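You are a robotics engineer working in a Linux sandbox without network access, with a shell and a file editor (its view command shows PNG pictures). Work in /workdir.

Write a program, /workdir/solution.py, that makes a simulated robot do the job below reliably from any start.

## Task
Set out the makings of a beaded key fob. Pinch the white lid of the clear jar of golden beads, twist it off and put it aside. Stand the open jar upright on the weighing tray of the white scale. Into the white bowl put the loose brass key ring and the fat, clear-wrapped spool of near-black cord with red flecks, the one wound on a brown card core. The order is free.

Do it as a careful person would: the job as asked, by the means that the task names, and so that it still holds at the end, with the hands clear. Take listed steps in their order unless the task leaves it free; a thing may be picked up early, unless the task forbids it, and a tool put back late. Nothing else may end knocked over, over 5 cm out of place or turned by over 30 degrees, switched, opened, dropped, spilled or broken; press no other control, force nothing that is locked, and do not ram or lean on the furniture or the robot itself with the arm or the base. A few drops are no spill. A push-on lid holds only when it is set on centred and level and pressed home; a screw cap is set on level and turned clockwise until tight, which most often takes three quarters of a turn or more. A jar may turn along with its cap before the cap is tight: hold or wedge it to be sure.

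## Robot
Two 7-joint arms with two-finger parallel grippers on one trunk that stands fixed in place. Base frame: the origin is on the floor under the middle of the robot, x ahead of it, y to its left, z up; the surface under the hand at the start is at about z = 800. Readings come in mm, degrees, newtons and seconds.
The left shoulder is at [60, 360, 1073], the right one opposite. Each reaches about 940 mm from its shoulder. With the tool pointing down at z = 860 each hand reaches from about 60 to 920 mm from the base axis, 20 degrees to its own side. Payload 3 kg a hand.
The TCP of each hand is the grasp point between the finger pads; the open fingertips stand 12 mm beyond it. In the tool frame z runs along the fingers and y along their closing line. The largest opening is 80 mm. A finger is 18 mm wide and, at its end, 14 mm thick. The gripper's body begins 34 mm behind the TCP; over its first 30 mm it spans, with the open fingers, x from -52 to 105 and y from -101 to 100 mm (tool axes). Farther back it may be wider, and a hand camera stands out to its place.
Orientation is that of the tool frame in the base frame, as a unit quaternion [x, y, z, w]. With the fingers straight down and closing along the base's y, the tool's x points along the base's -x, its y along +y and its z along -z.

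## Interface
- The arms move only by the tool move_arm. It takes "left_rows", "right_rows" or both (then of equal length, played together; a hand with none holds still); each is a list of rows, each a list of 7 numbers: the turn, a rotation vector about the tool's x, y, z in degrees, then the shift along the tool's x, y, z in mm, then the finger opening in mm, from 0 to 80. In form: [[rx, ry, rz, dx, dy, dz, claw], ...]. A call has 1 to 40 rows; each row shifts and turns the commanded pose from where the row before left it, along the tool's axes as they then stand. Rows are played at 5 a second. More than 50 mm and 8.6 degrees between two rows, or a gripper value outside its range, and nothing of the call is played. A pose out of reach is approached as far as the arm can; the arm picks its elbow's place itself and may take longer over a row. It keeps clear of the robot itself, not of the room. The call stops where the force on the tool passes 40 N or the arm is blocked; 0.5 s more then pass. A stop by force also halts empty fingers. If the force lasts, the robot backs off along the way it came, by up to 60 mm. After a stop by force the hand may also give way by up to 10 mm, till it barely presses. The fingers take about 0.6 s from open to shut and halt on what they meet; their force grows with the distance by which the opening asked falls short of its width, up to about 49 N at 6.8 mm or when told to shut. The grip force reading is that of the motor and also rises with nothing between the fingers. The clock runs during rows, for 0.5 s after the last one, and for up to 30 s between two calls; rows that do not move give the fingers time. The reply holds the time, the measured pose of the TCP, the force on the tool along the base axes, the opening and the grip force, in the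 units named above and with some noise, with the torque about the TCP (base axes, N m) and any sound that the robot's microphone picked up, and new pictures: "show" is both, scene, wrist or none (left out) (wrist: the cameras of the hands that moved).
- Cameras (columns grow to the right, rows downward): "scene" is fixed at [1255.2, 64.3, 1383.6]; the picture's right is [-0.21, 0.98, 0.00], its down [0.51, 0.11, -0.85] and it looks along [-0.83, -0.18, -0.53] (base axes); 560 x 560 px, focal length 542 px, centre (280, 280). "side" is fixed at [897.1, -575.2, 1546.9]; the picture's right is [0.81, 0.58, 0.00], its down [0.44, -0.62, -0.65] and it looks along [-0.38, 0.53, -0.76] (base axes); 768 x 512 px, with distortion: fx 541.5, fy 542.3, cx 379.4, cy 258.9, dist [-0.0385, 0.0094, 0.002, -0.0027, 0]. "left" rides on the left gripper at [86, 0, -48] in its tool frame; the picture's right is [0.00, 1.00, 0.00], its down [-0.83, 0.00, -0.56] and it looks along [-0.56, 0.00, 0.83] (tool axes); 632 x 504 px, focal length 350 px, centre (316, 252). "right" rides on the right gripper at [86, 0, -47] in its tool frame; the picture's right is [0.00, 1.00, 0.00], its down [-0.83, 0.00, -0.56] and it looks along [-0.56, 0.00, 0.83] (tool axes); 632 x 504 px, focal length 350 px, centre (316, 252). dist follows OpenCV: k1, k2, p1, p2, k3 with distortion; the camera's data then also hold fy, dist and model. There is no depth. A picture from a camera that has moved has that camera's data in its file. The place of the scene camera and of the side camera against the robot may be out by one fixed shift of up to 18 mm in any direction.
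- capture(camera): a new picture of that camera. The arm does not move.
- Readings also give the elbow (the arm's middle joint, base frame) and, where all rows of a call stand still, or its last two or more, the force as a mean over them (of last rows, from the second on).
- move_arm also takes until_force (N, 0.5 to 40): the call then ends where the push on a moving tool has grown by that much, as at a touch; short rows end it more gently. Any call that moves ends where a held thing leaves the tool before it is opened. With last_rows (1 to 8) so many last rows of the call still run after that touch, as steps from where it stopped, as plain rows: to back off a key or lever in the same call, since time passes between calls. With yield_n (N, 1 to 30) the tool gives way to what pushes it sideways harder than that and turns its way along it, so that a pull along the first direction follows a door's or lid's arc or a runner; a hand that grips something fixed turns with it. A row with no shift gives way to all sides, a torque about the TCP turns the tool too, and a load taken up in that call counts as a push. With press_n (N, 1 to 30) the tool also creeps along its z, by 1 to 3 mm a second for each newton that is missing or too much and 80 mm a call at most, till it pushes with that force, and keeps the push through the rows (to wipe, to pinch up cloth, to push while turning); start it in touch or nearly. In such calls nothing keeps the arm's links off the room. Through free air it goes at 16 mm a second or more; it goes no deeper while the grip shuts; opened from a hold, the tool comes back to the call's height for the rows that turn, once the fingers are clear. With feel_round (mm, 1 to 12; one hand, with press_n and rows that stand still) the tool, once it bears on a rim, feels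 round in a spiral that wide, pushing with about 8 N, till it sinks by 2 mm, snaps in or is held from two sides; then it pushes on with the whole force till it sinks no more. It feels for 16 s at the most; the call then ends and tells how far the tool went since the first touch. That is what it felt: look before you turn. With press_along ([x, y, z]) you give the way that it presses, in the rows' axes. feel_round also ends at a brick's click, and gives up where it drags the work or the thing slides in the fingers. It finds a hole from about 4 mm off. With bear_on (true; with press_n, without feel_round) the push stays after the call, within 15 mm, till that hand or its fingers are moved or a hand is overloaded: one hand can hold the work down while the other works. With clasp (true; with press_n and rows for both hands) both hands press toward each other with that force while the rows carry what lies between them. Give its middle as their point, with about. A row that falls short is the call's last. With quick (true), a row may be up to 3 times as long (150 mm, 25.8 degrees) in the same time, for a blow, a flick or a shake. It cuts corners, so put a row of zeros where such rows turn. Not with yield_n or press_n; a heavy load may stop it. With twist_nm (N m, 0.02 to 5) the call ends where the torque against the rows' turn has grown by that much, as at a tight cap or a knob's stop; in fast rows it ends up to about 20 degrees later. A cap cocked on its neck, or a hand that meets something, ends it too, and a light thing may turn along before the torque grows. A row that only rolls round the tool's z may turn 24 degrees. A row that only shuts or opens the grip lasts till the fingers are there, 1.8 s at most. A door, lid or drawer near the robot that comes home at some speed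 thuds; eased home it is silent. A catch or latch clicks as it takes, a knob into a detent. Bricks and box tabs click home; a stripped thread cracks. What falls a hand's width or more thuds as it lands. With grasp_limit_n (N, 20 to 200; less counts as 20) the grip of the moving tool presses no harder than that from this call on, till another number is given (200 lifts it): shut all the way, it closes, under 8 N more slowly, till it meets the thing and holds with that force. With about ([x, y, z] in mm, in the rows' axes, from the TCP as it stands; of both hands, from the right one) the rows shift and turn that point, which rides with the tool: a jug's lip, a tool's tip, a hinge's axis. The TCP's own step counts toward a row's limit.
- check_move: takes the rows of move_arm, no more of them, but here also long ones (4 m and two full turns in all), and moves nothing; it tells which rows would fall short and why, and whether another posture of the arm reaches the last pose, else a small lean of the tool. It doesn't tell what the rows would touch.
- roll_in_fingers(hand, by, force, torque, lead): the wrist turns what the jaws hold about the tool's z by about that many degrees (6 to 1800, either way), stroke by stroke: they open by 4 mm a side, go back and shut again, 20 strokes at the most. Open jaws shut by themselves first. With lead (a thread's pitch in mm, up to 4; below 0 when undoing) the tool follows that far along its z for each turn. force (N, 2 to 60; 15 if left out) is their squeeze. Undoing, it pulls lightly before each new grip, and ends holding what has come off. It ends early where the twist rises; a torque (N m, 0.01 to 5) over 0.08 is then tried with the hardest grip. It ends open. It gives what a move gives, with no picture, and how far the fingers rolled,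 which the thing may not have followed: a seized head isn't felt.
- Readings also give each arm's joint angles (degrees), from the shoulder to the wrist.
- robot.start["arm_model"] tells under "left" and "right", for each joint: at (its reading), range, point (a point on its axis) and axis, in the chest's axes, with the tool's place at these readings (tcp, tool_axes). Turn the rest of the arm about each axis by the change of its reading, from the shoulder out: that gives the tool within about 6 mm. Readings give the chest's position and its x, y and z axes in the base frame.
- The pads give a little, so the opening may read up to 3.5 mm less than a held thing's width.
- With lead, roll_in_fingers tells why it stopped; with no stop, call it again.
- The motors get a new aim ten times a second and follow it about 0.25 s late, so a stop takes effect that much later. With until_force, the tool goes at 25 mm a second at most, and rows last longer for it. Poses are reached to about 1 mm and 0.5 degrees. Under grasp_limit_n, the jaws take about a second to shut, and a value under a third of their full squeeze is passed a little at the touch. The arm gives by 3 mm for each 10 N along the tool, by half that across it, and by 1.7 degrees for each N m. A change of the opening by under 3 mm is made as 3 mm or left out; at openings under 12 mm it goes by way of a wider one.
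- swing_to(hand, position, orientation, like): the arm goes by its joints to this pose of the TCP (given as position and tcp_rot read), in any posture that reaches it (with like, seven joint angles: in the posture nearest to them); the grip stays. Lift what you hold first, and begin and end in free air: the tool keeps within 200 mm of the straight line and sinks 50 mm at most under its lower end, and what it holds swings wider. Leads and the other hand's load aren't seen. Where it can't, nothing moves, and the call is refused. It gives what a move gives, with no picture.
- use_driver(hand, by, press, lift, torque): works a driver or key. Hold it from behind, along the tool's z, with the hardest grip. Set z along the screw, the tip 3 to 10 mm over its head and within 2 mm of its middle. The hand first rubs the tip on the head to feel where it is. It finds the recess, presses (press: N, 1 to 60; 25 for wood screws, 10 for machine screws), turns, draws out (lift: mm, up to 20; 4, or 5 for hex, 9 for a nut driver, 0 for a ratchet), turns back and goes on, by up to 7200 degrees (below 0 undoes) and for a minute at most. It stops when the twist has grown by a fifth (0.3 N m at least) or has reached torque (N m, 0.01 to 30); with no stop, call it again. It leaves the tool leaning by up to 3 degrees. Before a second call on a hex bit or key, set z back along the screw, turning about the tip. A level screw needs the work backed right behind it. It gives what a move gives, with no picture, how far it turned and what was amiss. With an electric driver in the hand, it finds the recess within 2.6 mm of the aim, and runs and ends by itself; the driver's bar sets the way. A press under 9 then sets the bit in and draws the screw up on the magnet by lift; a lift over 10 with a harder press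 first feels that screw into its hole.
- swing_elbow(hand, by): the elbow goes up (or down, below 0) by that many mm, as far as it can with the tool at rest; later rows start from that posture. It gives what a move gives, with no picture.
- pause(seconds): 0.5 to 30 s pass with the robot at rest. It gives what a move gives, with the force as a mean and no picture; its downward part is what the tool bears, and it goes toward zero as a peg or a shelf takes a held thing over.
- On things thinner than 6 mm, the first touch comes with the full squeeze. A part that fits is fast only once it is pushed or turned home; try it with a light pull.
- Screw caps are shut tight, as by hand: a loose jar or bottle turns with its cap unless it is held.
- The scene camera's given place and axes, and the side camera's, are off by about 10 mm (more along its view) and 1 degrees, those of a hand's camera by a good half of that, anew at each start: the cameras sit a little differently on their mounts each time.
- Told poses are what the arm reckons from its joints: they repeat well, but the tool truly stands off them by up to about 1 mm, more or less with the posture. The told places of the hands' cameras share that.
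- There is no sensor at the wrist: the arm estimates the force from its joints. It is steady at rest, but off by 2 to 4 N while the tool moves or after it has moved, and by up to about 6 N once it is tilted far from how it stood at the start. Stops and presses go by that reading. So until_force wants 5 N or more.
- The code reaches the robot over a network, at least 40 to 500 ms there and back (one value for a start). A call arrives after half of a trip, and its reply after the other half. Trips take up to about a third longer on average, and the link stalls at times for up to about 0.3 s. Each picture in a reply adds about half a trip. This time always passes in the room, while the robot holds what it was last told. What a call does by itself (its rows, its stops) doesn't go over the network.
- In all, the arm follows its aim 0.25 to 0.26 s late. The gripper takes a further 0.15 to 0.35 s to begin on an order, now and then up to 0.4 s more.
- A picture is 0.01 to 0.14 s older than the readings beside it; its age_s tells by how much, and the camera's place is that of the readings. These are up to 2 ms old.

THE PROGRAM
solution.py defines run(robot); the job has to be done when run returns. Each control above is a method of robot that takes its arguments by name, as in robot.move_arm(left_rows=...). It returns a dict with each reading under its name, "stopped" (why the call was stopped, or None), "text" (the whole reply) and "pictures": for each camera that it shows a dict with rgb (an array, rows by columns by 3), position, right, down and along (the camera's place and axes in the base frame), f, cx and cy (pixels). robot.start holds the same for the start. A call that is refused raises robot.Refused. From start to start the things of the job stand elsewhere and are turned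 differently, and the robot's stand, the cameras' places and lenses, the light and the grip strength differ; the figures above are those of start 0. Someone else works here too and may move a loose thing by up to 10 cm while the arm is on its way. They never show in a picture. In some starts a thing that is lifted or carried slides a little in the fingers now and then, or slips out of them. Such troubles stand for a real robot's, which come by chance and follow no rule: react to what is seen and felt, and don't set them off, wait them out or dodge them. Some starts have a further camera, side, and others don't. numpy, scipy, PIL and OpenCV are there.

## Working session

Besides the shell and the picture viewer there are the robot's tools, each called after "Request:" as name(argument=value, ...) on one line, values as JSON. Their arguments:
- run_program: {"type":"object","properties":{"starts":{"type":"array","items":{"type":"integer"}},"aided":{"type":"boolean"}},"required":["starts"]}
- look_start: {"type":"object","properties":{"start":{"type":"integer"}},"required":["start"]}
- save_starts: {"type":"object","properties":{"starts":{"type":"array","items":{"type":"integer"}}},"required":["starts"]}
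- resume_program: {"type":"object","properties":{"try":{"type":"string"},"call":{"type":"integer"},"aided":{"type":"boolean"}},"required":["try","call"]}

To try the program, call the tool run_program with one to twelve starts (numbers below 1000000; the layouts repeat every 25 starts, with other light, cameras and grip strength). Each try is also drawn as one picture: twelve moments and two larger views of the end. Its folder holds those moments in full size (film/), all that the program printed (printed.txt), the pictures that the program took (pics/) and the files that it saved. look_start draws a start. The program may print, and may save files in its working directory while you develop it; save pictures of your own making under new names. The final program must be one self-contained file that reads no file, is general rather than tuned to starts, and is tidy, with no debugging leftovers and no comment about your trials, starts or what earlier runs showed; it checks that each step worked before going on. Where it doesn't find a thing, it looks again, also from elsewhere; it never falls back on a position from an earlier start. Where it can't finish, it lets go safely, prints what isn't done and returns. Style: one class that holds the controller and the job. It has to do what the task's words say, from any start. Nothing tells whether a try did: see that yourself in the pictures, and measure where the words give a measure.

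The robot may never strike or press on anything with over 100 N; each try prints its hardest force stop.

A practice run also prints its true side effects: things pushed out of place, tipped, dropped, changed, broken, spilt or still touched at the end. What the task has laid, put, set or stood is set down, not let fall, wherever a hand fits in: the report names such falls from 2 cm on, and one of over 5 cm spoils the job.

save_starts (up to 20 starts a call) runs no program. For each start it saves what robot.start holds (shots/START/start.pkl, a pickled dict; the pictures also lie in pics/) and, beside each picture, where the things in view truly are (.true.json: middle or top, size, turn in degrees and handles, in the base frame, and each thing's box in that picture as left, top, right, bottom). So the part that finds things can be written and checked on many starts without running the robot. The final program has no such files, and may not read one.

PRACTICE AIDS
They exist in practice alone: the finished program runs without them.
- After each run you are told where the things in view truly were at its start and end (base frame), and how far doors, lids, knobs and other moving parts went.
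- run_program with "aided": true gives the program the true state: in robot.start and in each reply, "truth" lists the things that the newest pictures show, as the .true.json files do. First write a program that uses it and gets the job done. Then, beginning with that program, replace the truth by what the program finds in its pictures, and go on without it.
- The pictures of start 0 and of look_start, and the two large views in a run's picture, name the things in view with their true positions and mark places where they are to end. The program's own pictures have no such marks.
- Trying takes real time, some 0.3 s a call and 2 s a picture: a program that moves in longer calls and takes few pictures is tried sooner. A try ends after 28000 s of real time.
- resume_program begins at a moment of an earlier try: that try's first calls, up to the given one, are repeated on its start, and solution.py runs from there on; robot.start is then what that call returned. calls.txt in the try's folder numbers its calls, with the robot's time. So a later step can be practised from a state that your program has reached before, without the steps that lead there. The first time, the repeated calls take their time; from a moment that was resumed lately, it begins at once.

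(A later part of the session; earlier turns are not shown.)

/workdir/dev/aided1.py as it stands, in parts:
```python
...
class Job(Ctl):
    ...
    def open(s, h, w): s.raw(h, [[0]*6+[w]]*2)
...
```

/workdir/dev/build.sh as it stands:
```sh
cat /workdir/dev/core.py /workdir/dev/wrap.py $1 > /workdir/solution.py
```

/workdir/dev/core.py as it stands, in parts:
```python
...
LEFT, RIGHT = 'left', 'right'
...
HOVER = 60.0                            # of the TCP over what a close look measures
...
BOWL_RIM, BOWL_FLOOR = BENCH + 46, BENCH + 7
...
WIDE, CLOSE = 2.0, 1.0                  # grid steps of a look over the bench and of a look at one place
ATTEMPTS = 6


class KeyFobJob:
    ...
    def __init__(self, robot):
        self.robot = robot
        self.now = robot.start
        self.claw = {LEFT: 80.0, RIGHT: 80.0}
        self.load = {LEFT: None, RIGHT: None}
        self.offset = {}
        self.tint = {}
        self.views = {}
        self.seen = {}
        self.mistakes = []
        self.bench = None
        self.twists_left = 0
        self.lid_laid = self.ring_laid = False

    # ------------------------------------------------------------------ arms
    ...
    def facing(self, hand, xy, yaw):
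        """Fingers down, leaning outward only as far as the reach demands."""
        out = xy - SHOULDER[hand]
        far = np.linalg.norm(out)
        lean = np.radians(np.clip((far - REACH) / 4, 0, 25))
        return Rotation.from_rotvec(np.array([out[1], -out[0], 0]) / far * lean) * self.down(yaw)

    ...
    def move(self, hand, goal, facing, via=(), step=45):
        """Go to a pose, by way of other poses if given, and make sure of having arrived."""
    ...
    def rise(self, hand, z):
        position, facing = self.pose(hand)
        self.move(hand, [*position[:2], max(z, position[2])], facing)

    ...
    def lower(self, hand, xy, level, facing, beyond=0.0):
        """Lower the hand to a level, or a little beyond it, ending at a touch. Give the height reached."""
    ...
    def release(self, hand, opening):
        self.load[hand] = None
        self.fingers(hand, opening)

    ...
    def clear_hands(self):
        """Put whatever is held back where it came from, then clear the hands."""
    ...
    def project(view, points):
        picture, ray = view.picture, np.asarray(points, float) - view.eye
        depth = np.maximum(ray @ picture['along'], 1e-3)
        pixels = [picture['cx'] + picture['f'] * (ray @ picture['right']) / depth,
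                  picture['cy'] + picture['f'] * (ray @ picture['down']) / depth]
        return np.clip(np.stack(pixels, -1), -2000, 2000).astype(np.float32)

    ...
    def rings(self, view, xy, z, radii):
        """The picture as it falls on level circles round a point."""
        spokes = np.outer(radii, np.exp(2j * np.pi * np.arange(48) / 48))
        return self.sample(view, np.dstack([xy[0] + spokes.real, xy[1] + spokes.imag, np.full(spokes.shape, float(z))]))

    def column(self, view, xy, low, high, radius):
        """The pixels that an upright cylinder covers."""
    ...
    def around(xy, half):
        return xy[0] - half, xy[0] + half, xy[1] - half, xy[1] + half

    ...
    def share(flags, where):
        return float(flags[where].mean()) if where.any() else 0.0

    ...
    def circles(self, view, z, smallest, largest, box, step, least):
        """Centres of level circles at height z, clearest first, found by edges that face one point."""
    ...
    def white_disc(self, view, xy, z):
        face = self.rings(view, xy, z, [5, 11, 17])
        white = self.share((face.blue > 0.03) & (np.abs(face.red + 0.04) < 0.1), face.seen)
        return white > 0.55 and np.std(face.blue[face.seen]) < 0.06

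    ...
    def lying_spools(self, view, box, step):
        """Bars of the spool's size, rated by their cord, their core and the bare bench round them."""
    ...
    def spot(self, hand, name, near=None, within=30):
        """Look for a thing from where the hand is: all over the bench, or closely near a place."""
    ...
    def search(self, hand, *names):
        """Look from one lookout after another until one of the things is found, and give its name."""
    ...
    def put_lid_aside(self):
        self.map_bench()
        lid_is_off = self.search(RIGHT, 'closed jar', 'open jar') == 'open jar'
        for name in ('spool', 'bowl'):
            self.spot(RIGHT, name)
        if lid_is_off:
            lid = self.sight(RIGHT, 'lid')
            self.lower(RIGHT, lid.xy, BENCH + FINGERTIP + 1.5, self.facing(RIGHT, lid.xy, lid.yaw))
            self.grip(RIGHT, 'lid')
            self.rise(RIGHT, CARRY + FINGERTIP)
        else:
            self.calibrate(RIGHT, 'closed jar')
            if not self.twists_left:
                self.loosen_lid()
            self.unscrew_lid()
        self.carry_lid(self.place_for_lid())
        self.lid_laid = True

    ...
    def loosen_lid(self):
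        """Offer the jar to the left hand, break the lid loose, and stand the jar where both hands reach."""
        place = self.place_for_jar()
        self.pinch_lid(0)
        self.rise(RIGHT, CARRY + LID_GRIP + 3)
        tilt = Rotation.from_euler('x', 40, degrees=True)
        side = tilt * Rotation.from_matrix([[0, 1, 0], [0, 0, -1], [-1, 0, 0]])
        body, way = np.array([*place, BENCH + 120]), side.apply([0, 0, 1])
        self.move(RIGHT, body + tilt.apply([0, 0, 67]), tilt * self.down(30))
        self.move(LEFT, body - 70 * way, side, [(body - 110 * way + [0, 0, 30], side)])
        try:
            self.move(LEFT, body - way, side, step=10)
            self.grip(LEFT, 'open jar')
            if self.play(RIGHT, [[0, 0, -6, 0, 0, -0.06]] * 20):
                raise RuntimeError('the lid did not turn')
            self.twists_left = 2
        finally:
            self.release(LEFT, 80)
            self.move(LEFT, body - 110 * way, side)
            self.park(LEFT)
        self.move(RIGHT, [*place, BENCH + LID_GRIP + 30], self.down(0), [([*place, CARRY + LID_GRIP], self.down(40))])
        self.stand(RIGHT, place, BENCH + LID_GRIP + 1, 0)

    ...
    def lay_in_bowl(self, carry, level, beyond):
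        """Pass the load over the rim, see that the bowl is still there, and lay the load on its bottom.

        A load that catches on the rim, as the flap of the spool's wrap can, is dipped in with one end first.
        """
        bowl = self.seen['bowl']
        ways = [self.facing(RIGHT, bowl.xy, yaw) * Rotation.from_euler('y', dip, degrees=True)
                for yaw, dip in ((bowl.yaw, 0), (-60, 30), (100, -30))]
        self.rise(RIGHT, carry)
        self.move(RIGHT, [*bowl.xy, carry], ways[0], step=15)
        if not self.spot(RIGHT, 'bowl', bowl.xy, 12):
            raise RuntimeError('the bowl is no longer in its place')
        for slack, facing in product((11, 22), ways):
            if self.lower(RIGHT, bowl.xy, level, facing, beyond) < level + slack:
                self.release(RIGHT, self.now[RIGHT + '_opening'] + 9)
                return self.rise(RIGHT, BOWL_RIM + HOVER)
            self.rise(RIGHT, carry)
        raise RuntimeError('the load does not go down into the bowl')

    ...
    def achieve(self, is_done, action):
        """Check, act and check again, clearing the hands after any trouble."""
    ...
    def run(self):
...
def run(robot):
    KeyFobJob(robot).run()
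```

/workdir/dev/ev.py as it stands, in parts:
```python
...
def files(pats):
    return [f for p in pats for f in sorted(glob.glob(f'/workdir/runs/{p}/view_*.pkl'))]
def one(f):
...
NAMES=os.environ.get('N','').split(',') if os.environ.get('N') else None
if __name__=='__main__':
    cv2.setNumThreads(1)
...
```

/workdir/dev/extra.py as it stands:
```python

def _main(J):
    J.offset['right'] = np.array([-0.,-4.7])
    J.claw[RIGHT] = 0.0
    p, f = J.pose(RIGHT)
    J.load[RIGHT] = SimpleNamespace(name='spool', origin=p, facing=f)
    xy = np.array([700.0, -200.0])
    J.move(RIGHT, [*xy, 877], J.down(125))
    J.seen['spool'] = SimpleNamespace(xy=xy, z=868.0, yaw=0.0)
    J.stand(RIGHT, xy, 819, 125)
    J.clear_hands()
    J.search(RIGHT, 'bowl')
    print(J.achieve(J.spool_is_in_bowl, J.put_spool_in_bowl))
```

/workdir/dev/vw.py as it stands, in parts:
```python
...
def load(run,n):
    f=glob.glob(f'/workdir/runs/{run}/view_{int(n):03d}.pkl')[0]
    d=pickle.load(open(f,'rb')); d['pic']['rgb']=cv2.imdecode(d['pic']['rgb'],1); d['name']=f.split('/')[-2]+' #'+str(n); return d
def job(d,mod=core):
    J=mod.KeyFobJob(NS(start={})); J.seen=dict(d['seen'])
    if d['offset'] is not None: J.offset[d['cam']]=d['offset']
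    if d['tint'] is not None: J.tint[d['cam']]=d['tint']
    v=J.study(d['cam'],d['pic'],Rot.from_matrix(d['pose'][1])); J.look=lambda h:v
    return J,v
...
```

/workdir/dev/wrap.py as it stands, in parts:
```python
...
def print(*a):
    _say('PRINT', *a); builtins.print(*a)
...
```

```bash
cd /workdir; tail -32 runs/024_start91/log.txt | cut -c1-170; cd dev; python3 vw.py 024_start91:$(grep "look r" ../runs/024_start91/log.txt | tail -3 | sed 's/#//; s/ .*//' | head -3 | paste -sd,)
```

```text
#18 look r
      spot ['right', 'spool'] -> {'xy': [693.32, -192.31], 'z': 868.0, 'yaw': -55.0, 'upright': False, 'merit': 1.99} 
#19 293.6 r put_spool_in_bowl.lower.move 1 [692.8, -192.1, 928.1] [0, 0, -55] F [0.2, 0.9, -1.0] o 78.9 0.0 
#20 299.1 r achieve.put_spool_in_bowl.lower 24 [692.2, -192.4, 819.3] [0, 0, -55] F [0.8, 0.9, -1.5] o 78.9 0.0 
#21 300.7 r put_spool_in_bowl.grip.fingers 2 [692.1, -192.4, 819.4] [0, 0, -55] F [0.8, 0.6, -1.4] o 35.9 39.1 
#22 301.9 r bring_to_bowl.rise.move 3 [692.8, -192.2, 877.2] [0, 0, -55] F [1.5, -0.7, -2.9] o 35.9 39.2 
#23 304.5 r bring_to_bowl.travel.move 10 [689.1, -141.4, 877.5] [0, 0, 0] F [1.0, 0.4, -2.4] o 35.9 39.9 
#24 307.3 r achieve.put_spool_in_bowl.lower 11 [689.1, -141.1, 833.5] [0, 0, 0] F [-0.1, 0.6, -1.1] o 35.9 38.8 
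#25 308.3 r lay_in_bowl.rise.move 2 [689.2, -141.2, 876.6] [0, 0, 0] F [0.8, -1.0, -3.1] o 35.9 39.5 
#26 310.5 r put_spool_in_bowl.lay_in_bowl.move 8 [682.7, -21.6, 878.0] [0, 0, 0] F [-0.4, -0.2, -1.8] o 35.9 39.1 
#27 look r
      spot ['right', 'bowl'] -> {'xy': [679.85, -20.52], 'z': 846.0, 'yaw': 0.0} 
#28 312.8 r put_spool_in_bowl.lay_in_bowl.lower 24 [682.2, -21.3, 853.6] [0, 0, 0] F [0.6, 0.3, -0.3] o 35.9 39.1 stopped in row 7 (right hand): the force on the tool cha
#29 313.9 r put_spool_in_bowl.lay_in_bowl.lower 19 [681.7, -21.0, 853.3] [0, 0, 0] F [1.9, 0.6, 1.3] o 35.9 39.3 stopped in row 3 (right hand): the force on the tool chan
#30 314.9 r lay_in_bowl.rise.move 1 [680.8, -21.3, 877.1] [0, 0, 0] F [0.8, -0.2, -2.4] o 35.9 39.2 
#31 318.0 r lay_in_bowl.lower.move 12 [682.6, -21.2, 876.9] [0, 30, -60] F [1.0, 0.0, -1.6] o 35.9 39.3 
#32 319.5 r put_spool_in_bowl.lay_in_bowl.lower 24 [682.2, -21.7, 865.0] [0, 30, -60] F [2.7, 0.2, -1.7] o 35.9 39.1 stopped in row 4 (right hand): the force on the tool 
#33 320.5 r put_spool_in_bowl.lay_in_bowl.lower 22 [682.3, -21.7, 864.7] [0, 30, -60] F [1.9, 0.2, -1.5] o 35.9 39.1 stopped in row 2 (right hand): the force on the tool 
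#34 321.3 r lay_in_bowl.rise.move 1 [681.9, -22.5, 876.9] [0, 30, -60] F [2.9, 0.7, -1.4] o 35.9 39.2 
#35 327.6 r lay_in_bowl.lower.move 28 [682.2, -22.0, 876.7] [0, -30, 100] F [1.5, 0.9, -4.1] o 35.9 39.2 
#36 329.9 r put_spool_in_bowl.lay_in_bowl.lower 24 [682.4, -21.7, 846.3] [0, -30, 100] F [1.3, 0.3, -0.9] o 35.9 39.7 stopped in row 9 (right hand): the force on the tool
#37 331.3 r put_spool_in_bowl.lay_in_bowl.lower 18 [682.8, -21.3, 846.3] [0, -30, 100] F [2.0, 0.1, -0.8] o 35.9 39.5 stopped in row 4 (right hand): the force on the tool
#38 332.7 r lay_in_bowl.release.fingers 2 [681.9, -21.6, 846.4] [0, -30, 100] F [2.6, 0.4, -1.6] o 44.9 0.1 
#39 333.9 r lay_in_bowl.rise.move 2 [682.2, -21.4, 905.6] [0, -30, 100] F [2.5, 0.8, -1.6] o 44.9 0.1 
#40 337.2 r sight.travel.move 13 [679.2, -19.8, 905.8] [0, 0, 0] F [0.5, 1.5, -1.6] o 79.8 0.1 
#41 look r
      spot ['right', 'bowl'] -> {'xy': [689.84, -33.54], 'z': 846.0, 'yaw': 0.0} 
#42 338.3 r sight.travel.move 1 [690.1, -33.4, 906.7] [0, 0, 0] F [-0.6, 0.1, -0.3] o 79.8 0.0 
#43 look r
      spot ['right', 'bowl'] -> {'xy': [690.84, -33.54], 'z': 846.0, 'yaw': 0.0} 
      bowl_contents [] -> (False, True) 
PRINT True
```

View /tmp/a.png

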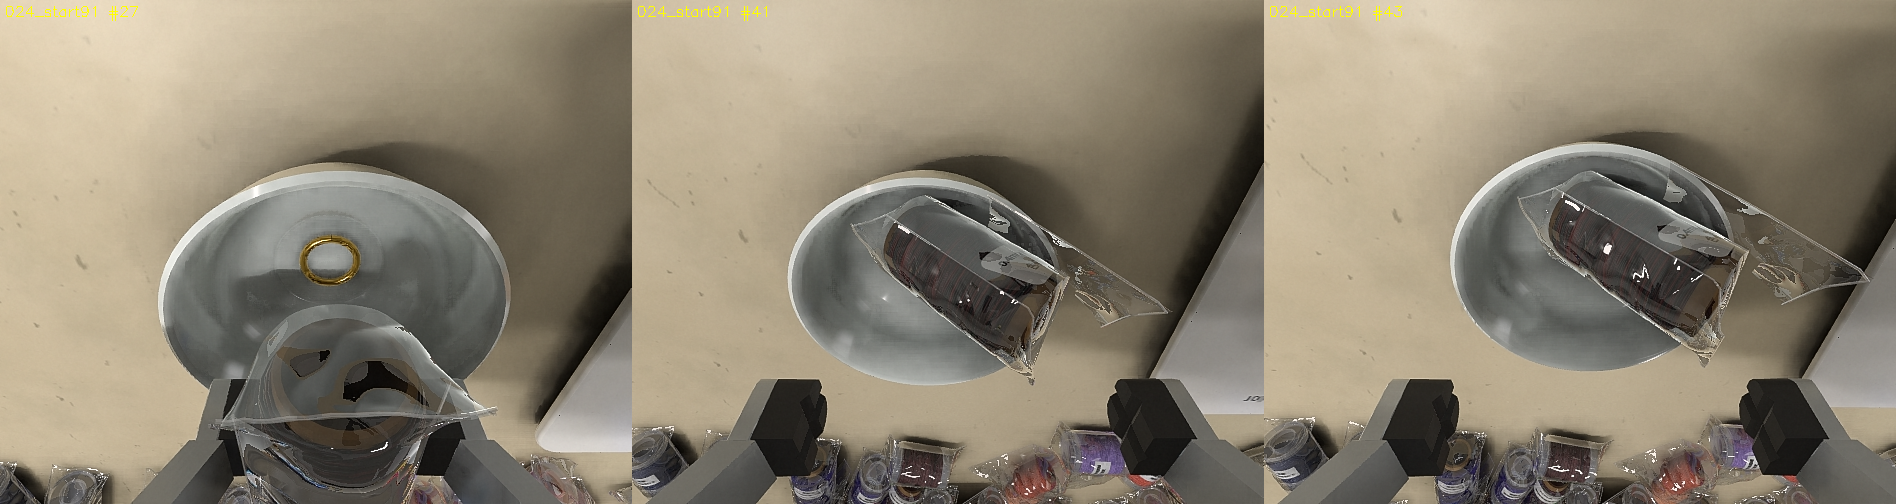

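```bash
cd /workdir/dev; python3 - <<'E'
s=open('core.py').read()
old=s[s.index("        ways = [self.facing(RIGHT, bowl.xy, yaw) * Rot"):s.index("        raise RuntimeError('the load does not go down into the bowl')")]
new='''        over = [*bowl.xy, carry]
        self.rise(RIGHT, carry)
        self.move(RIGHT, over, self.facing(RIGHT, bowl.xy, bowl.yaw), step=15)
        if not self.spot(RIGHT, 'bowl', bowl.xy, 12):
            raise RuntimeError('the bowl is no longer in its place')
        for slack, (yaw, dip) in product((11, 22), ((bowl.yaw, 0), (-60, 30), (100, -30))):
            flat = self.facing(RIGHT, bowl.xy, yaw)
            self.move(RIGHT, over, flat)
            dipped = flat * Rotation.from_euler('y', dip, degrees=True)
            if self.lower(RIGHT, bowl.xy, level, dipped, beyond) < level + slack:
                self.release(RIGHT, self.now[RIGHT + '_opening'] + 9)
                self.rise(RIGHT, BOWL_RIM + HOVER)
                return
            self.move(RIGHT, over, flat)
'''
s=s.replace(old,new)
open('core.py','w').write(s)
E
cd ..; sh dev/build.sh /workdir/dev/extra.py
```

```text
(no output)
```

Request:
resume_program(try="020_start91", call=139, aided=true)

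```text
start 91: the program crashed; ended at 265 s after 1 calls; force stops 0; side effects: brass key ring was let fall 2 cm into its place; picture: runs/025_start91/film.png
truly, at the start (base frame, mm): bead jar middle [633.0, -258.0, 846.0], turned -59.0 degrees; wrapped red and teal spool middle [761.0, -331.0, 818.0], turned -90.0 degrees; bead bowl top [682.0, -21.0, 807.0], turned 66.0 degrees; brass key ring middle [711.0, -126.0, 802.0], turned -142.0 degrees; bench scale pan top [728.0, 190.0, 818.0], turned -90.0 degrees; bead jar lid middle [633.0, -258.0, 889.0], turned -59.0 degrees; bench scale tare button middle [624.0, 135.0, 819.0], slid to -0.0 (shut 0.0, open 2.0); bench scale middle [710.0, 190.0, 809.0], turned -90.0 degrees; bead bowl middle [682.0, -21.0, 823.0], turned 66.0 degrees
truly, at the end (base frame, mm): bead jar middle [726.0, 189.0, 864.0], turned -136.0 degrees; wrapped red and teal spool middle [715.0, -143.0, 811.0], turned -84.0 degrees; bead bowl top [682.0, -21.0, 807.0], turned 66.0 degrees; brass key ring middle [680.0, -21.0, 809.0], turned 180.0 degrees; bench scale pan top [728.0, 190.0, 818.0], turned -90.0 degrees; bead bowl middle [682.0, -21.0, 823.0], turned 66.0 degrees; bead jar lid middle [665.0, -397.0, 807.0], turned 51.0 degrees; slate twin pack middle [920.0, -214.0, 814.0], turned -110.0 degrees; navy twin pack middle [912.0, -261.0, 814.0], turned -93.0 degrees; wrapped purple cone middle [938.0, -135.0, 815.0], turned -100.0 degrees; wrapped dusky rose spool middle [899.0, -42.0, 815.0], turned -17.0 degrees; jade blue cord spool middle [953.0, -141.0, 922.0], turned -90.0 degrees; whale-fall blue cord spool middle [953.0, -111.0, 922.0], turned -90.0 degrees; purple twin pack middle [952.0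, -99.0, 814.0], turned -110.0 degrees; prussian blue cord spool middle [953.0, -82.0, 922.0], turned -90.0 degrees; wrapped plum spool middle [946.0, -54.0, 815.0], turned -111.0 degrees
truly, parts that move: bench scale tare button slides from 0 (shut) to 2 (open) mm: -0 at the start, -0 to -0 on the way, -0 at the end
Traceback (most recent call last):
  File "solution.py", line 816, in run
    globals().get('_main', KeyFobJob.run)(job)
    ~~~~~~~~~~~~~~~~~~~~~~~~~~~~~~~~~~~~~^^^^^
  File "solution.py", line 824, in _main
    J.move(RIGHT, [*xy, 877], J.down(125))
    ~~~~~~^^^^^^^^^^^^^^^^^^^^^^^^^^^^^^^^
  File "solution.py", line 108, in move
    if self.play(hand, self.rows_through(hand, [(*stop, step) for stop in (*via, (goal, facing))])):
       ~~~~~~~~~^^^^^^^^^^^^^^^^^^^^^^^^^^^^^^^^^^^^^^^^^^^^^^^^^^^^^^^^^^^^^^^^^^^^^^^^^^^^^^^^^^^
  File "solution.py", line 81, in play
    self.seen[load.name].xy = self.pose(hand)[0][:2]
    ~~~~~~~~~^^^^^^^^^^^
KeyError: 'spool'
```

```bash
cd /workdir; grep "lay_in_bowl.lower \|spot\|contents" runs/025_start91/log.txt | tail -12 | cut -c1-130
```

```text
(no output)
```

Request:
resume_program(try="024_start91", call=3, aided=true)

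```text
start 91: the program crashed; ended at 10 s after 1 calls; force stops 0; side effects: none; picture: runs/026_start91/film.png
truly, at the start (base frame, mm): bead jar middle [633.0, -258.0, 846.0], turned -59.0 degrees; wrapped red and teal spool middle [761.0, -331.0, 818.0], turned -90.0 degrees; bead bowl top [682.0, -21.0, 807.0], turned 66.0 degrees; brass key ring middle [711.0, -126.0, 802.0], turned -142.0 degrees; bench scale pan top [728.0, 190.0, 818.0], turned -90.0 degrees; bead jar lid middle [633.0, -258.0, 889.0], turned -59.0 degrees; bench scale tare button middle [624.0, 135.0, 819.0], slid to -0.0 (shut 0.0, open 2.0); bench scale middle [710.0, 190.0, 809.0], turned -90.0 degrees; bead bowl middle [682.0, -21.0, 823.0], turned 66.0 degrees
truly, at the end (base frame, mm): bead jar middle [633.0, -258.0, 846.0], turned -59.0 degrees; wrapped red and teal spool middle [761.0, -331.0, 818.0], turned -90.0 degrees; bead bowl top [682.0, -21.0, 807.0], turned 66.0 degrees; brass key ring middle [711.0, -126.0, 802.0], turned -142.0 degrees; bench scale pan top [728.0, 190.0, 818.0], turned -90.0 degrees; bead jar lid middle [633.0, -258.0, 889.0], turned -59.0 degrees; bead bowl middle [682.0, -21.0, 823.0], turned 66.0 degrees; slate twin pack middle [920.0, -214.0, 814.0], turned -110.0 degrees; navy twin pack middle [912.0, -261.0, 814.0], turned -93.0 degrees; wrapped purple cone middle [938.0, -135.0, 815.0], turned -100.0 degrees; wrapped dusky rose spool middle [899.0, -42.0, 815.0], turned -17.0 degrees; jade blue cord spool middle [953.0, -141.0, 922.0], turned -90.0 degrees; whale-fall blue cord spool middle [953.0, -111.0, 922.0], turned -90.0 degrees; purple twin pack middle [952.0, -99.0, 814.0], turned -110.0 degrees; prussian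 blue cord spool middle [953.0, -82.0, 922.0], turned -90.0 degrees; wrapped plum spool middle [946.0, -54.0, 815.0], turned -111.0 degrees
truly, parts that move: bench scale tare button slides from 0 (shut) to 2 (open) mm: -0 at the start, -0 to -0 on the way, -0 at the end
Traceback (most recent call last):
  File "solution.py", line 816, in run
    globals().get('_main', KeyFobJob.run)(job)
    ~~~~~~~~~~~~~~~~~~~~~~~~~~~~~~~~~~~~~^^^^^
  File "solution.py", line 824, in _main
    J.move(RIGHT, [*xy, 877], J.down(125))
    ~~~~~~^^^^^^^^^^^^^^^^^^^^^^^^^^^^^^^^
  File "solution.py", line 108, in move
    if self.play(hand, self.rows_through(hand, [(*stop, step) for stop in (*via, (goal, facing))])):
       ~~~~~~~~~^^^^^^^^^^^^^^^^^^^^^^^^^^^^^^^^^^^^^^^^^^^^^^^^^^^^^^^^^^^^^^^^^^^^^^^^^^^^^^^^^^^
  File "solution.py", line 81, in play
    self.seen[load.name].xy = self.pose(hand)[0][:2]
    ~~~~~~~~~^^^^^^^^^^^
KeyError: 'spool'
```

```bash
cd /workdir; head -5 runs/024_start91/calls.txt | cut -c1-100; wc -l runs/024_start91/calls.txt; ls runs | tail -2
```

```text
1 1.0 s move_arm
2 4.0 s move_arm
3 5.0 s move_arm
4 6.6 s move_arm
5 8.6 s move_arm
182 runs/024_start91/calls.txt
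025_start91
026_start91
```

```bash
cd /workdir; cat > dev/extra.py <<E

def _main(J):
    J.offset['right'] = np.array([0, -4.7])
    J.clear_hands()
    J.search(RIGHT, 'bowl')
    print(J.achieve(J.spool_is_in_bowl, J.put_spool_in_bowl))
E
sh dev/build.sh /workdir/dev/extra.py
```

```text
(no output)
```

Request:
resume_program(try="024_start91", call=144, aided=true)

```text
start 91: the program ran to its end; ended at 343 s after 39 calls; force stops 0; side effects: brass key ring was let fall 2 cm into its place; picture: runs/027_start91/film.png
truly, at the start (base frame, mm): bead jar middle [633.0, -258.0, 846.0], turned -59.0 degrees; wrapped red and teal spool middle [761.0, -331.0, 818.0], turned -90.0 degrees; bead bowl top [682.0, -21.0, 807.0], turned 66.0 degrees; brass key ring middle [711.0, -126.0, 802.0], turned -142.0 degrees; bench scale pan top [728.0, 190.0, 818.0], turned -90.0 degrees; bead jar lid middle [633.0, -258.0, 889.0], turned -59.0 degrees; bench scale tare button middle [624.0, 135.0, 819.0], slid to -0.0 (shut 0.0, open 2.0); bench scale middle [710.0, 190.0, 809.0], turned -90.0 degrees; bead bowl middle [682.0, -21.0, 823.0], turned 66.0 degrees
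truly, at the end (base frame, mm): bead jar middle [726.0, 189.0, 864.0], turned -136.0 degrees; wrapped red and teal spool middle [670.0, 3.0, 844.0], turned -2.0 degrees; bead bowl top [674.0, -3.0, 807.0], turned 61.0 degrees; bench scale pan top [728.0, 190.0, 818.0], turned -90.0 degrees; bead bowl middle [674.0, -3.0, 823.0], turned 61.0 degrees; bench scale tare button middle [624.0, 135.0, 819.0], slid to -0.0 (shut 0.0, open 2.0); bench scale middle [710.0, 190.0, 809.0], turned -90.0 degrees; wrapped lilac spool middle [877.0, 91.0, 814.0], turned 174.0 degrees; wrapped dusky rose spool middle [899.0, -42.0, 815.0], turned -17.0 degrees; wrapped coral spool middle [888.0, 136.0, 814.0], turned 72.0 degrees; iceland blue cord spool middle [953.0, -52.0, 922.0], turned -90.0 degrees; clear pack of orange cord middle [937.0, 64.0, 815.0], turned -90.0 degrees; prussian blue cord spool middle [953.0, -82.0, 922.0], turned -90.0 degrees; wrapped plum spool middle [946.0, -54.0, 815.0], turned -111.0 degrees; wrapped purple cone middle [938.0, -135.0, 815.0], turned -100.0 degrees; whale-fall blue cord spool middle [953.0, -111.0, 922.0], turned -90.0 degrees
truly, parts that move: bench scale tare button slides from 0 (shut) to 2 (open) mm: -0 at the start, -0 to -0 on the way, -0 at the end
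True
```

```bash
cd /workdir; grep "lay_in_bowl.lower \|spot\|contents" runs/027_start91/log.txt | tail -12 | cut -c1-130
```

```text
      spot ['right', 'spool'] -> {'xy': [700.0, -193.07], 'z': 868.0, 'yaw': -60.0, 'upright': False, 'merit': 2.11} 
      spot ['right', 'spool'] -> {'xy': [693.41, -191.52], 'z': 868.0, 'yaw': -55.0, 'upright': False, 'merit': 2.0} 
      spot ['right', 'bowl'] -> {'xy': [679.79, -21.25], 'z': 846.0, 'yaw': 0.0} 
#22 311.8 r put_spool_in_bowl.lay_in_bowl.lower 24 [682.6, -20.7, 856.5] [0, 0, 0] F [0.5, -0.2, -2.2] o 35.6 39.0 stopped in row 
#23 312.9 r put_spool_in_bowl.lay_in_bowl.lower 20 [683.3, -20.4, 856.2] [0, 0, 0] F [2.0, -0.4, -1.0] o 35.6 39.1 stopped in row 
#27 320.4 r put_spool_in_bowl.lay_in_bowl.lower 24 [681.6, -20.4, 867.2] [0, 30, -60] F [1.8, -0.3, -0.8] o 35.6 39.2 stopped in r
#28 321.6 r put_spool_in_bowl.lay_in_bowl.lower 22 [681.5, -21.3, 864.7] [0, 30, -60] F [2.2, 0.4, 0.7] o 35.6 39.0 stopped in row
#32 334.1 r put_spool_in_bowl.lay_in_bowl.lower 24 [680.8, -20.8, 847.4] [0, -30, 100] F [2.3, 0.3, -1.0] o 35.6 39.1 stopped in r
#33 335.6 r put_spool_in_bowl.lay_in_bowl.lower 18 [682.6, -20.1, 846.4] [0, -30, 100] F [1.5, 0.7, -0.9] o 35.6 39.1 stopped in r
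      spot ['right', 'bowl'] -> {'xy': [673.75, -2.35], 'z': 846.0, 'yaw': 0.0} 
      spot ['right', 'bowl'] -> {'xy': [673.67, -2.33], 'z': 846.0, 'yaw': 0.0} 
      bowl_contents [] -> (False, True) 
```

```bash
cd /workdir; sh dev/build.sh; for f in runs/0*/log.txt; do grep -B1 "slipped" $f | grep "^#" | awk -v f=${f:5:12} '{print f,$1,$3,$4,$6,$7,$8}' ; done | sed 's/put_//; s/_in_bowl//g' | column -t | cut -c1-110; awk '/open jar slipped/{f=1} f{print; n++} n>22{exit}' runs/020_start89/log.txt | grep -v "park\|clear_hands" | cut -c1-150
```

```text
PRINT Trouble: the open jar slipped out of the fingers.
#58 120.7 l search.travel.move 6 [521.5, 230.3, 1130.3] [0, 0, 0] F [-1.2, 0.1, -1.4] o 79.9 0.1 
#59 look l
      spot ['left', 'scale'] -> {'xy': [676.5, 191.5], 'z': 818.0, 'yaw': 0.0} 
      spot ['left', 'open jar'] -> None 
      spot ['left', 'bowl'] -> {'xy': [654.21, 8.13], 'z': 846.0, 'yaw': -96.26} 
      calibrate ['left', 'open jar'] -> None [  0.7 -10.9]
#60 123.5 l sight.travel.move 9 [641.4, -93.4, 937.9] [0, 0, -20] F [-1.4, 0.2, -0.2] o 79.9 0.1 
#61 look l
      spot ['left', 'open jar'] -> {'xy': [643.15, -91.18], 'z': 877.0, 'yaw': -20.0} 
#62 127.5 l stand_jar_on_scale.carry_jar.lower 16 [644.0, -91.5, 866.0] [0, 0, -20] F [0.2, 0.6, 0.7] o 79.9 0.0 
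#63 129.4 l carry_jar.grip.fingers 2 [643.9, -91.5, 865.3] [0, 0, -20] F [-1.1, 0.4, 0.4] o 57.5 42.2 
#64 130.7 l carry_jar.rise.move 3 [644.3, -91.0, 924.0] [0, 0, -20] F [-0.1, 0.7, -2.2] o 57.1 40.4 
#65 134.7 l stand_jar_on_scale.carry_jar.move 17 [676.6, 191.3, 923.2] [0, 0, 0] F [-1.3, 0.1, -2.7] o 57.1 41.4 
#66 138.7 l carry_jar.stand.lower 23 [677.0, 191.8, 884.9] [0, 0, 0] F [0.4, -0.2, 0.8] o 57.5 41.4 stopped in row 17 (left hand): the force on the to
#67 140.5 l stand.release.fingers 2 [676.9, 191.7, 884.9] [0, 0, 0] F [0.3, -0.7, 0.7] o 79.9 0.1 
#68 141.5 l stand.rise.move 2 [677.2, 191.6, 943.7] [0, 0, 0] F [-0.1, 1.4, -0.2] o 79.9 0.1 
#69 143.3 l search.travel.move 6 [519.7, 229.3, 1131.0] [0, 0, 0] F [-0.4, -1.1, -0.4] o 79.9 0.1 
#70 look lbash: column: command not found
```

```bash
cd /workdir; for f in runs/0*/log.txt; do grep -B1 "slipped" $f | grep "^#" | awk -v f=${f:5:12} '{print f,$1,$3,$4,$5,$6,$7,$8}' ; done | sed 's/put_//; s/_in_bowl//g' | cut -c1-100
```

```text
015_start57/ #54 l carry_jar.rise.move 3 [610.4, -110.7, 923.9]
015_start57/ #85 r sight.travel.move 14 [687.5, 61.5, 868.4]
015_start57/ #99 r lay.rise.move 3 [711.6, -281.4, 875.9]
015_start62/ #88 r achieve.clear_hands.move 26 [607.4, -70.1, 972.6]
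015_start65/ #98 r sight.travel.move 13 [639.0, 16.8, 867.4]
015_start66/ #36 r lid_aside.travel.move 24 [658.6, -381.4, 938.7]
015_start66/ #51 r lid_aside.rise.move 5 [656.3, -365.2, 916.8]
015_start68/ #91 r sight.travel.move 14 [716.9, -204.7, 877.8]
016_start57/ #54 l carry_jar.rise.move 3 [610.4, -110.3, 924.3]
016_start58/ #55 l carry_jar.rise.move 3 [593.7, -144.6, 923.9]
016_start61/ #72 r bring_to_bowl.rise.move 3 [741.5, -29.2, 870.0]
016_start61/ #88 r ring.lay.move 17 [701.4, 72.8, 864.1]
016_start62/ #39 r lid_aside.travel.move 24 [605.0, -316.8, 937.9]
016_start68/ #73 r bring_to_bowl.rise.move 3 [610.6, -117.6, 870.1]
016_start72/ #36 r lid_aside.travel.move 24 [557.8, -314.2, 936.6]
017_start62/ #39 r carry_lid.stand.lower 26 [609.6, -415.3, 827.3]
017_start81/ #72 r ring.lay.move 18 [615.6, 21.5, 866.8]
020_start84/ #72 r ring.lay.move 18 [693.9, -36.1, 868.1]
020_start89/ #53 l carry_jar.rise.move 3 [643.1, -93.2, 924.5]
020_start89/ #88 r ring.lay.move 9 [642.1, -21.4, 866.1]
020_start91/ #72 r ring.lay.move 18 [697.6, -75.6, 867.0]
020_start91/ #91 r ring.lay.lower 9 [681.6, -20.8, 833.5]
020_start91/ #108 r bring_to_bowl.rise.move 3 [771.8, -340.2, 877.4]
020_start91/ #124 r bring_to_bowl.travel.move 8 [732.2, -174.9, 878.1]
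020_start93/ #74 r ring.lay.move 12 [639.8, -32.0, 866.4]
020_start93/ #89 r bring_to_bowl.travel.move 10 [704.2, -155.9, 877.2]
020_start95/ #87 r bring_to_bowl.travel.move 10 [618.6, -69.1, 879.1]
```

```bash
cd /workdir/dev; export OMP_NUM_THREADS=1 OPENBLAS_NUM_THREADS=1; python3 ev.py '020_*'; python3 - <<'E'
from vw import *
for n in (6,21):
    d=load('017_start82',n); J,v=job(d); print(J.tint)
    for xy in J.circles(v,896,22,27,core.AREA,2.0,0.3):
        if np.linalg.norm(xy-[565,-330])<25:
            f=J.rings(v,xy,896,[5,11,17]); body=J.column(v,xy,804,858,25)&~J.column(v,xy,875,896,27)
            print(n,xy,np.percentile(f.blue,[10,45,90]),np.median(f.red),np.std(f.blue),J.share(v.maps[...,0]<-0.1,body), d['pic']['rgb'][tuple(J.project(v,[*xy,896])[::-1].astype(int))])
E
python3 vw.py 017_start82:6,21,23
```

```text
('bowl', 'far') {'hit': 45, 'miss': 0, 'false': 0, 'none': 25} err50/max [ 3.6 15. ]
('bowl', 'load') {'hit': 23, 'miss': 0, 'false': 0, 'none': 0} err50/max [3.1 5.3]
('bowl', 'near') {'hit': 58, 'miss': 0, 'false': 0, 'none': 0} err50/max [1.6 3. ]
('closed jar', 'far') {'hit': 12, 'miss': 0, 'false': 0, 'none': 58} err50/max 
('closed jar', 'near') {'hit': 48, 'miss': 0, 'false': 0, 'none': 0} err50/max [1.  2.4]
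('lid', 'far') {'hit': 55, 'miss': 1, 'false': 0, 'none': 14} err50/max [ 2.9 10.5]
     miss 020/88#064
('open jar', 'far') {'hit': 41, 'miss': 0, 'false': 0, 'none': 66} err50/max [ 7.  23.6]
('open jar', 'load') {'hit': 12, 'miss': 0, 'false': 0, 'none': 0} err50/max [1.3 3.6]
('open jar', 'near') {'hit': 39, 'miss': 0, 'false': 0, 'none': 0} err50/max [1.7 2.7]
('ring', 'far') {'hit': 37, 'miss': 1, 'false': 1, 'none': 31} err50/max [ 4.1 14.1]
     miss 020/84#042
     false 020/95#080[806,118]
('ring', 'near') {'hit': 15, 'miss': 0, 'false': 0, 'none': 0} err50/max [0.8 2.5]
('scale', 'far') {'hit': 37, 'miss': 0, 'false': 0, 'none': 0} err50/max [2.2 4.5]
('spool', 'far') {'hit': 58, 'miss': 0, 'false': 0, 'none': 12} err50/max [10.4 23.2]
('spool', 'near') {'hit': 18, 'miss': 1, 'false': 0, 'none': 0} err50/max [13.4 15.9]
     miss 020/93#101
{'right': array([-0.25691566,  0.14047973], dtype=float32)}
6 [ 563.53124586 -332.49370813] [0.22504058 0.22853397 0.23366539] -0.14048973 0.0033985672 0.9058365758754864 [255 254 247]
{'right': array([-0.25691566,  0.14047973], dtype=float32)}
21 [ 562.49507226 -332.35229278] [0.18293991 0.18560145 0.18800774] -0.10660288 0.0019083673 0.8644859813084113 [255 246 233]
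```

View /tmp/a.png

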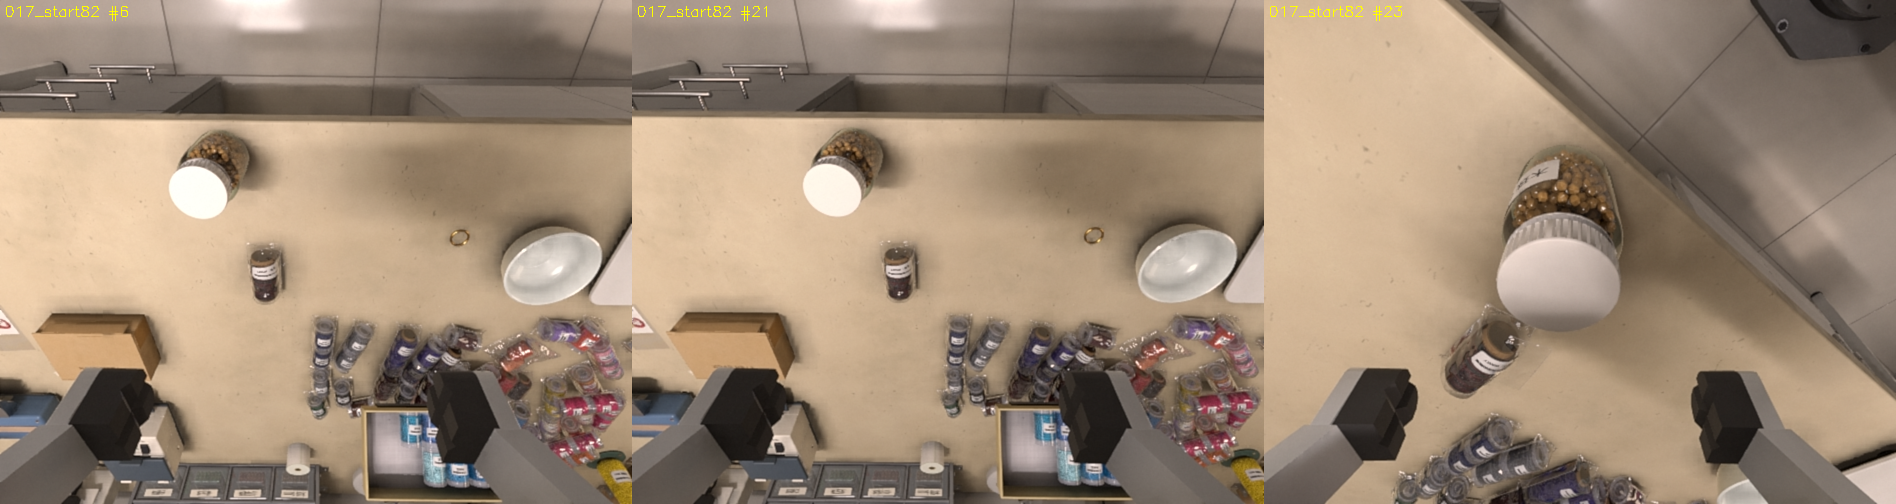

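```bash
cd /workdir/dev; export OMP_NUM_THREADS=1 OPENBLAS_NUM_THREADS=1; python3 - <<'E'
s=open('core.py').read()
s=s.replace("""        white = self.share((face.blue > 0.03) & (np.abs(face.red + 0.04) < 0.1), face.seen)
""","""        white = self.share((face.blue > 0.03) & (np.abs(face.red + 0.04) < 0.1) | (face.light > BURNT_OUT), face.seen)
""")
s=s.replace("ATTEMPTS = 6\n","BURNT_OUT = np.log(245)                 # lightness at which a picture loses its colour\nATTEMPTS = 6\n")
s=s.replace("        self.lid_laid = self.ring_laid = False\n","        self.lid_loosened = self.lid_laid = self.ring_laid = False\n")
s=s.replace("""        lid_is_off = self.search(RIGHT, 'closed jar', 'open jar') == 'open jar'
""","""        jars = ('closed jar', 'open jar') if self.lid_loosened else ('closed jar',)
        lid_is_off = self.search(RIGHT, *jars) == 'open jar'
""")
s=s.replace("            self.twists_left = 2\n","            self.lid_loosened, self.twists_left = True, 2\n")
open('core.py','w').write(s)
E
python3 - <<'E'
from vw import *
T=[]
for r in sorted(glob.glob('/workdir/runs/0[12]*')):
    for cam in ('left','right'):
        for f in sorted(glob.glob(r+'/view_*.pkl')):
            d=pickle.load(open(f,'rb'))
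            if d['cam']==cam and d['tint'] is not None and d['pose'][0][2]>1100:
                im=cv2.imdecode(d['pic']['rgb'],1); T.append((*d['tint'],np.median(im[170:260].mean(2)))); break
T=np.array(T); print(len(T)); print(np.round(np.percentile(T,[0,5,50,95,100],axis=0),2))
E
cat > stress.py <<'E'
import ev,sys,numpy as np,cv2,vw
from multiprocessing import Pool
P={'bright':(1.18,(1,1,1),0,0),'dark':(0.8,(1,1,1),0,2),'warm':(1,(1.04,1,0.95),0,0),'cool':(1.05,(0.96,1,1.05),0,0),'blur':(1,(1,1,1),0.9,0),'grain':(1,(1,1,1),0,5)}
orig=vw.load
def work(a):
    f,k=a; g,c,b,n=P[k]
    def load(run,i):
        d=orig(run,i); im=d['pic']['rgb'].astype(np.float32)*g*np.array(c,np.float32)
        if b: im=cv2.GaussianBlur(im,(0,0),b)
        im=im+np.random.default_rng(1).normal(0,1,im.shape)*n
        d['pic']['rgb']=np.clip(im,0,255).astype(np.uint8)
        if d['tint'] is not None: l=np.log(c); d['tint']=d['tint']+np.float32([l[2]-l[:2].mean(),l[0]-l[1]])
        return d
    ev.load=load
    return ev.one(f)
if __name__=='__main__':
    cv2.setNumThreads(1)
    fs=ev.files(sys.argv[2:])
    with Pool() as pool:
        for k in sys.argv[1].split(','):
            R=sum(pool.map(work,[(f,k) for f in fs]),[])
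            print('==',k,sum(r[2]=='hit' for r in R),'hits')
            for key in sorted({r[:2] for r in R}):
                for kk in ('miss','false'):
                    L=[r[4].replace('_start','/').replace(' ','') for r in R if r[:2]==key and r[2]==kk]
                    if L: print('  ',*key,kk,len(L),' '.join(L[:5]))
E
timeout 570 python3 stress.py bright,dark,warm,cool,blur,grain '020_*'
```

```text
105
[[-4.4000e-01 -4.0000e-02  8.2330e+01]
 [-2.7000e-01  1.0000e-02  1.4813e+02]
 [-2.1000e-01  7.0000e-02  1.7100e+02]
 [-1.3000e-01  1.2000e-01  1.9727e+02]
 [-8.0000e-02  1.6000e-01  2.0267e+02]]
== bright 496 hits
   lid far miss 2 020/88#064 020/95#096
   ring far false 1 020/95#080
   spool far miss 2 020/95#041 020/95#096
   spool near miss 1 020/93#101
== dark 499 hits
   lid far miss 1 020/88#064
   spool near miss 1 020/93#101
== warm 499 hits
   ring far miss 1 020/84#042
   ring far false 2 020/89#129 020/95#080
   spool near miss 1 020/93#101
== cool 499 hits
   ring far miss 1 020/84#042
   ring far false 1 020/95#080
   spool near miss 1 020/93#101
== blur 499 hits
   open jar far false 1 020/95#096
   ring far false 4 020/89#111 020/89#129 020/95#080 020/95#115
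   spool near miss 1 020/93#101
== grain 499 hits
   open jar far false 1 020/91#044
   ring far miss 1 020/84#042
   ring far false 1 020/95#115
   spool near miss 1 020/93#101
```

```bash
cd /workdir/dev; export OMP_NUM_THREADS=1 OPENBLAS_NUM_THREADS=1; python3 - <<'E'
from vw import *
import subprocess
o=[]
for r in sorted(glob.glob('/workdir/runs/0[12]*')):
    for cam in ('left','right'):
        for f in sorted(glob.glob(r+'/view_*.pkl')):
            d=pickle.load(open(f,'rb'))
            if d['cam']==cam and d['tint'] is not None and d['pose'][0][2]>1100:
                im=cv2.imdecode(d['pic']['rgb'],1); m=np.median(im[170:260].mean(2))
                if d['tint'][0]<-0.3 or m<130 or d['tint'][0]>-0.11 or d['tint'][1]<0: print(f[14:],cam,d['tint'],m); o.append(f.split('/')[-2]+':'+f[-7:-4])
                break
d=load('020_start93',101); J,v=job(d)
for s in J.lying_spools(v,J.around(d['pose'][0][:2],30),1.0): print(s)
subprocess.run(['python3','vw.py','020_start93:101']+o[:2])
E
sed -n 136,150p ../runs/020_start93/log.txt | cut -c1-150
```

```text
015_start60/view_012.pkl right [-0.13418713  0.03494616] 82.33333333333333
015_start66/view_090.pkl left [-0.44421315  0.09269485] 174.33333333333334
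015_start66/view_042.pkl right [-0.30954248  0.13581423] 184.66666666666666
016_start69/view_061.pkl left [-0.11639745 -0.00056755] 195.33333333333334
016_start69/view_043.pkl right [-0.11005822 -0.01082034] 191.33333333333334
017_start75/view_041.pkl right [-0.36757863  0.1430341 ] 159.33333333333334
017_start82/view_076.pkl left [-0.07855751 -0.01699473] 158.33333333333334
020_start88/view_059.pkl left [-0.09299143 -0.03585945] 171.0
020_start92/view_059.pkl left [-0.30651686  0.1270206 ] 187.66666666666666
020_start95/view_059.pkl left [-0.13051526 -0.01512462] 174.0
      spot ['right', 'spool'] -> {'xy': [650.48, -150.74], 'z': 868.0, 'yaw': 20.0, 'upright': False, 'merit': 2.12} 
#98 211.4 r sight.travel.move 5 [649.9, -151.4, 926.8] [0, 0, 20] F [-0.4, 1.2, 1.9] o 80.2 0.1 
#99 look r
      spot ['right', 'spool'] -> {'xy': [620.41, -162.9], 'z': 868.0, 'yaw': 0.0, 'upright': True} 
#100 213.4 r sight.travel.move 4 [620.5, -163.7, 928.3] [0, 0, 0] F [0.9, -0.4, 2.1] o 80.2 0.0 
#101 look r
      spot ['right', 'spool'] -> None 
#102 216.1 r search.travel.move 6 [520.2, -230.9, 1130.7] [0, 0, 0] F [0.3, 1.2, 1.2] o 80.2 0.1 
#103 look r
      spot ['right', 'spool'] -> {'xy': [652.48, -150.74], 'z': 868.0, 'yaw': 20.0, 'upright': False, 'merit': 2.13} 
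#104 218.8 r sight.travel.move 6 [652.1, -149.3, 928.5] [0, 0, 40] F [-1.1, 1.5, 3.1] o 80.2 0.0 
#105 look r
      spot ['right', 'spool'] -> {'xy': [653.96, -151.47], 'z': 868.0, 'yaw': 20.0, 'upright': False, 'merit': 2.1} 
#106 220.7 r put_spool_in_bowl.lower.move 3 [654.1, -151.7, 927.7] [0, 0, 20] F [-0.4, 1.5, 1.7] o 80.2 0.0 
#107 226.1 r achieve.put_spool_in_bowl.lower 23 [654.2, -151.4, 819.8] [0, 0, 20] F [0.3, 0.1, 2.9] o 80.2 0.1 
```

View /tmp/a.png

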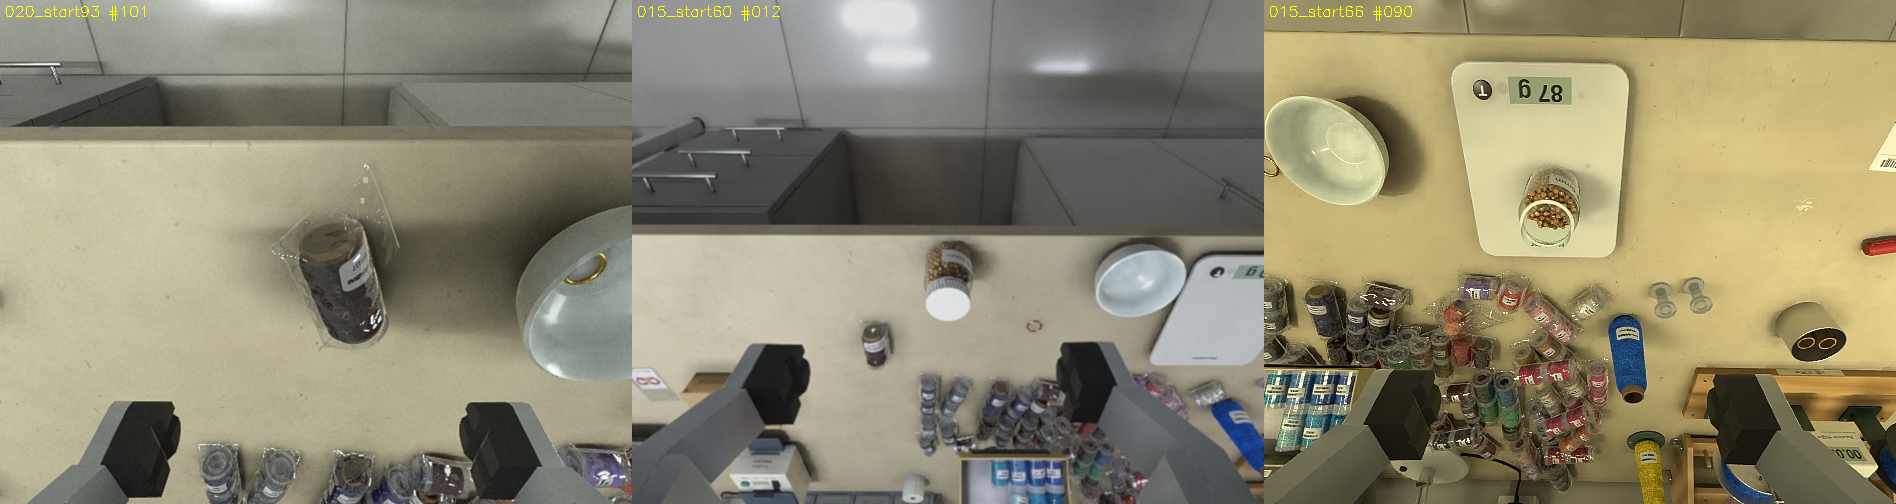

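```bash
cd /workdir; sh dev/build.sh
```

```text
(no output)
```

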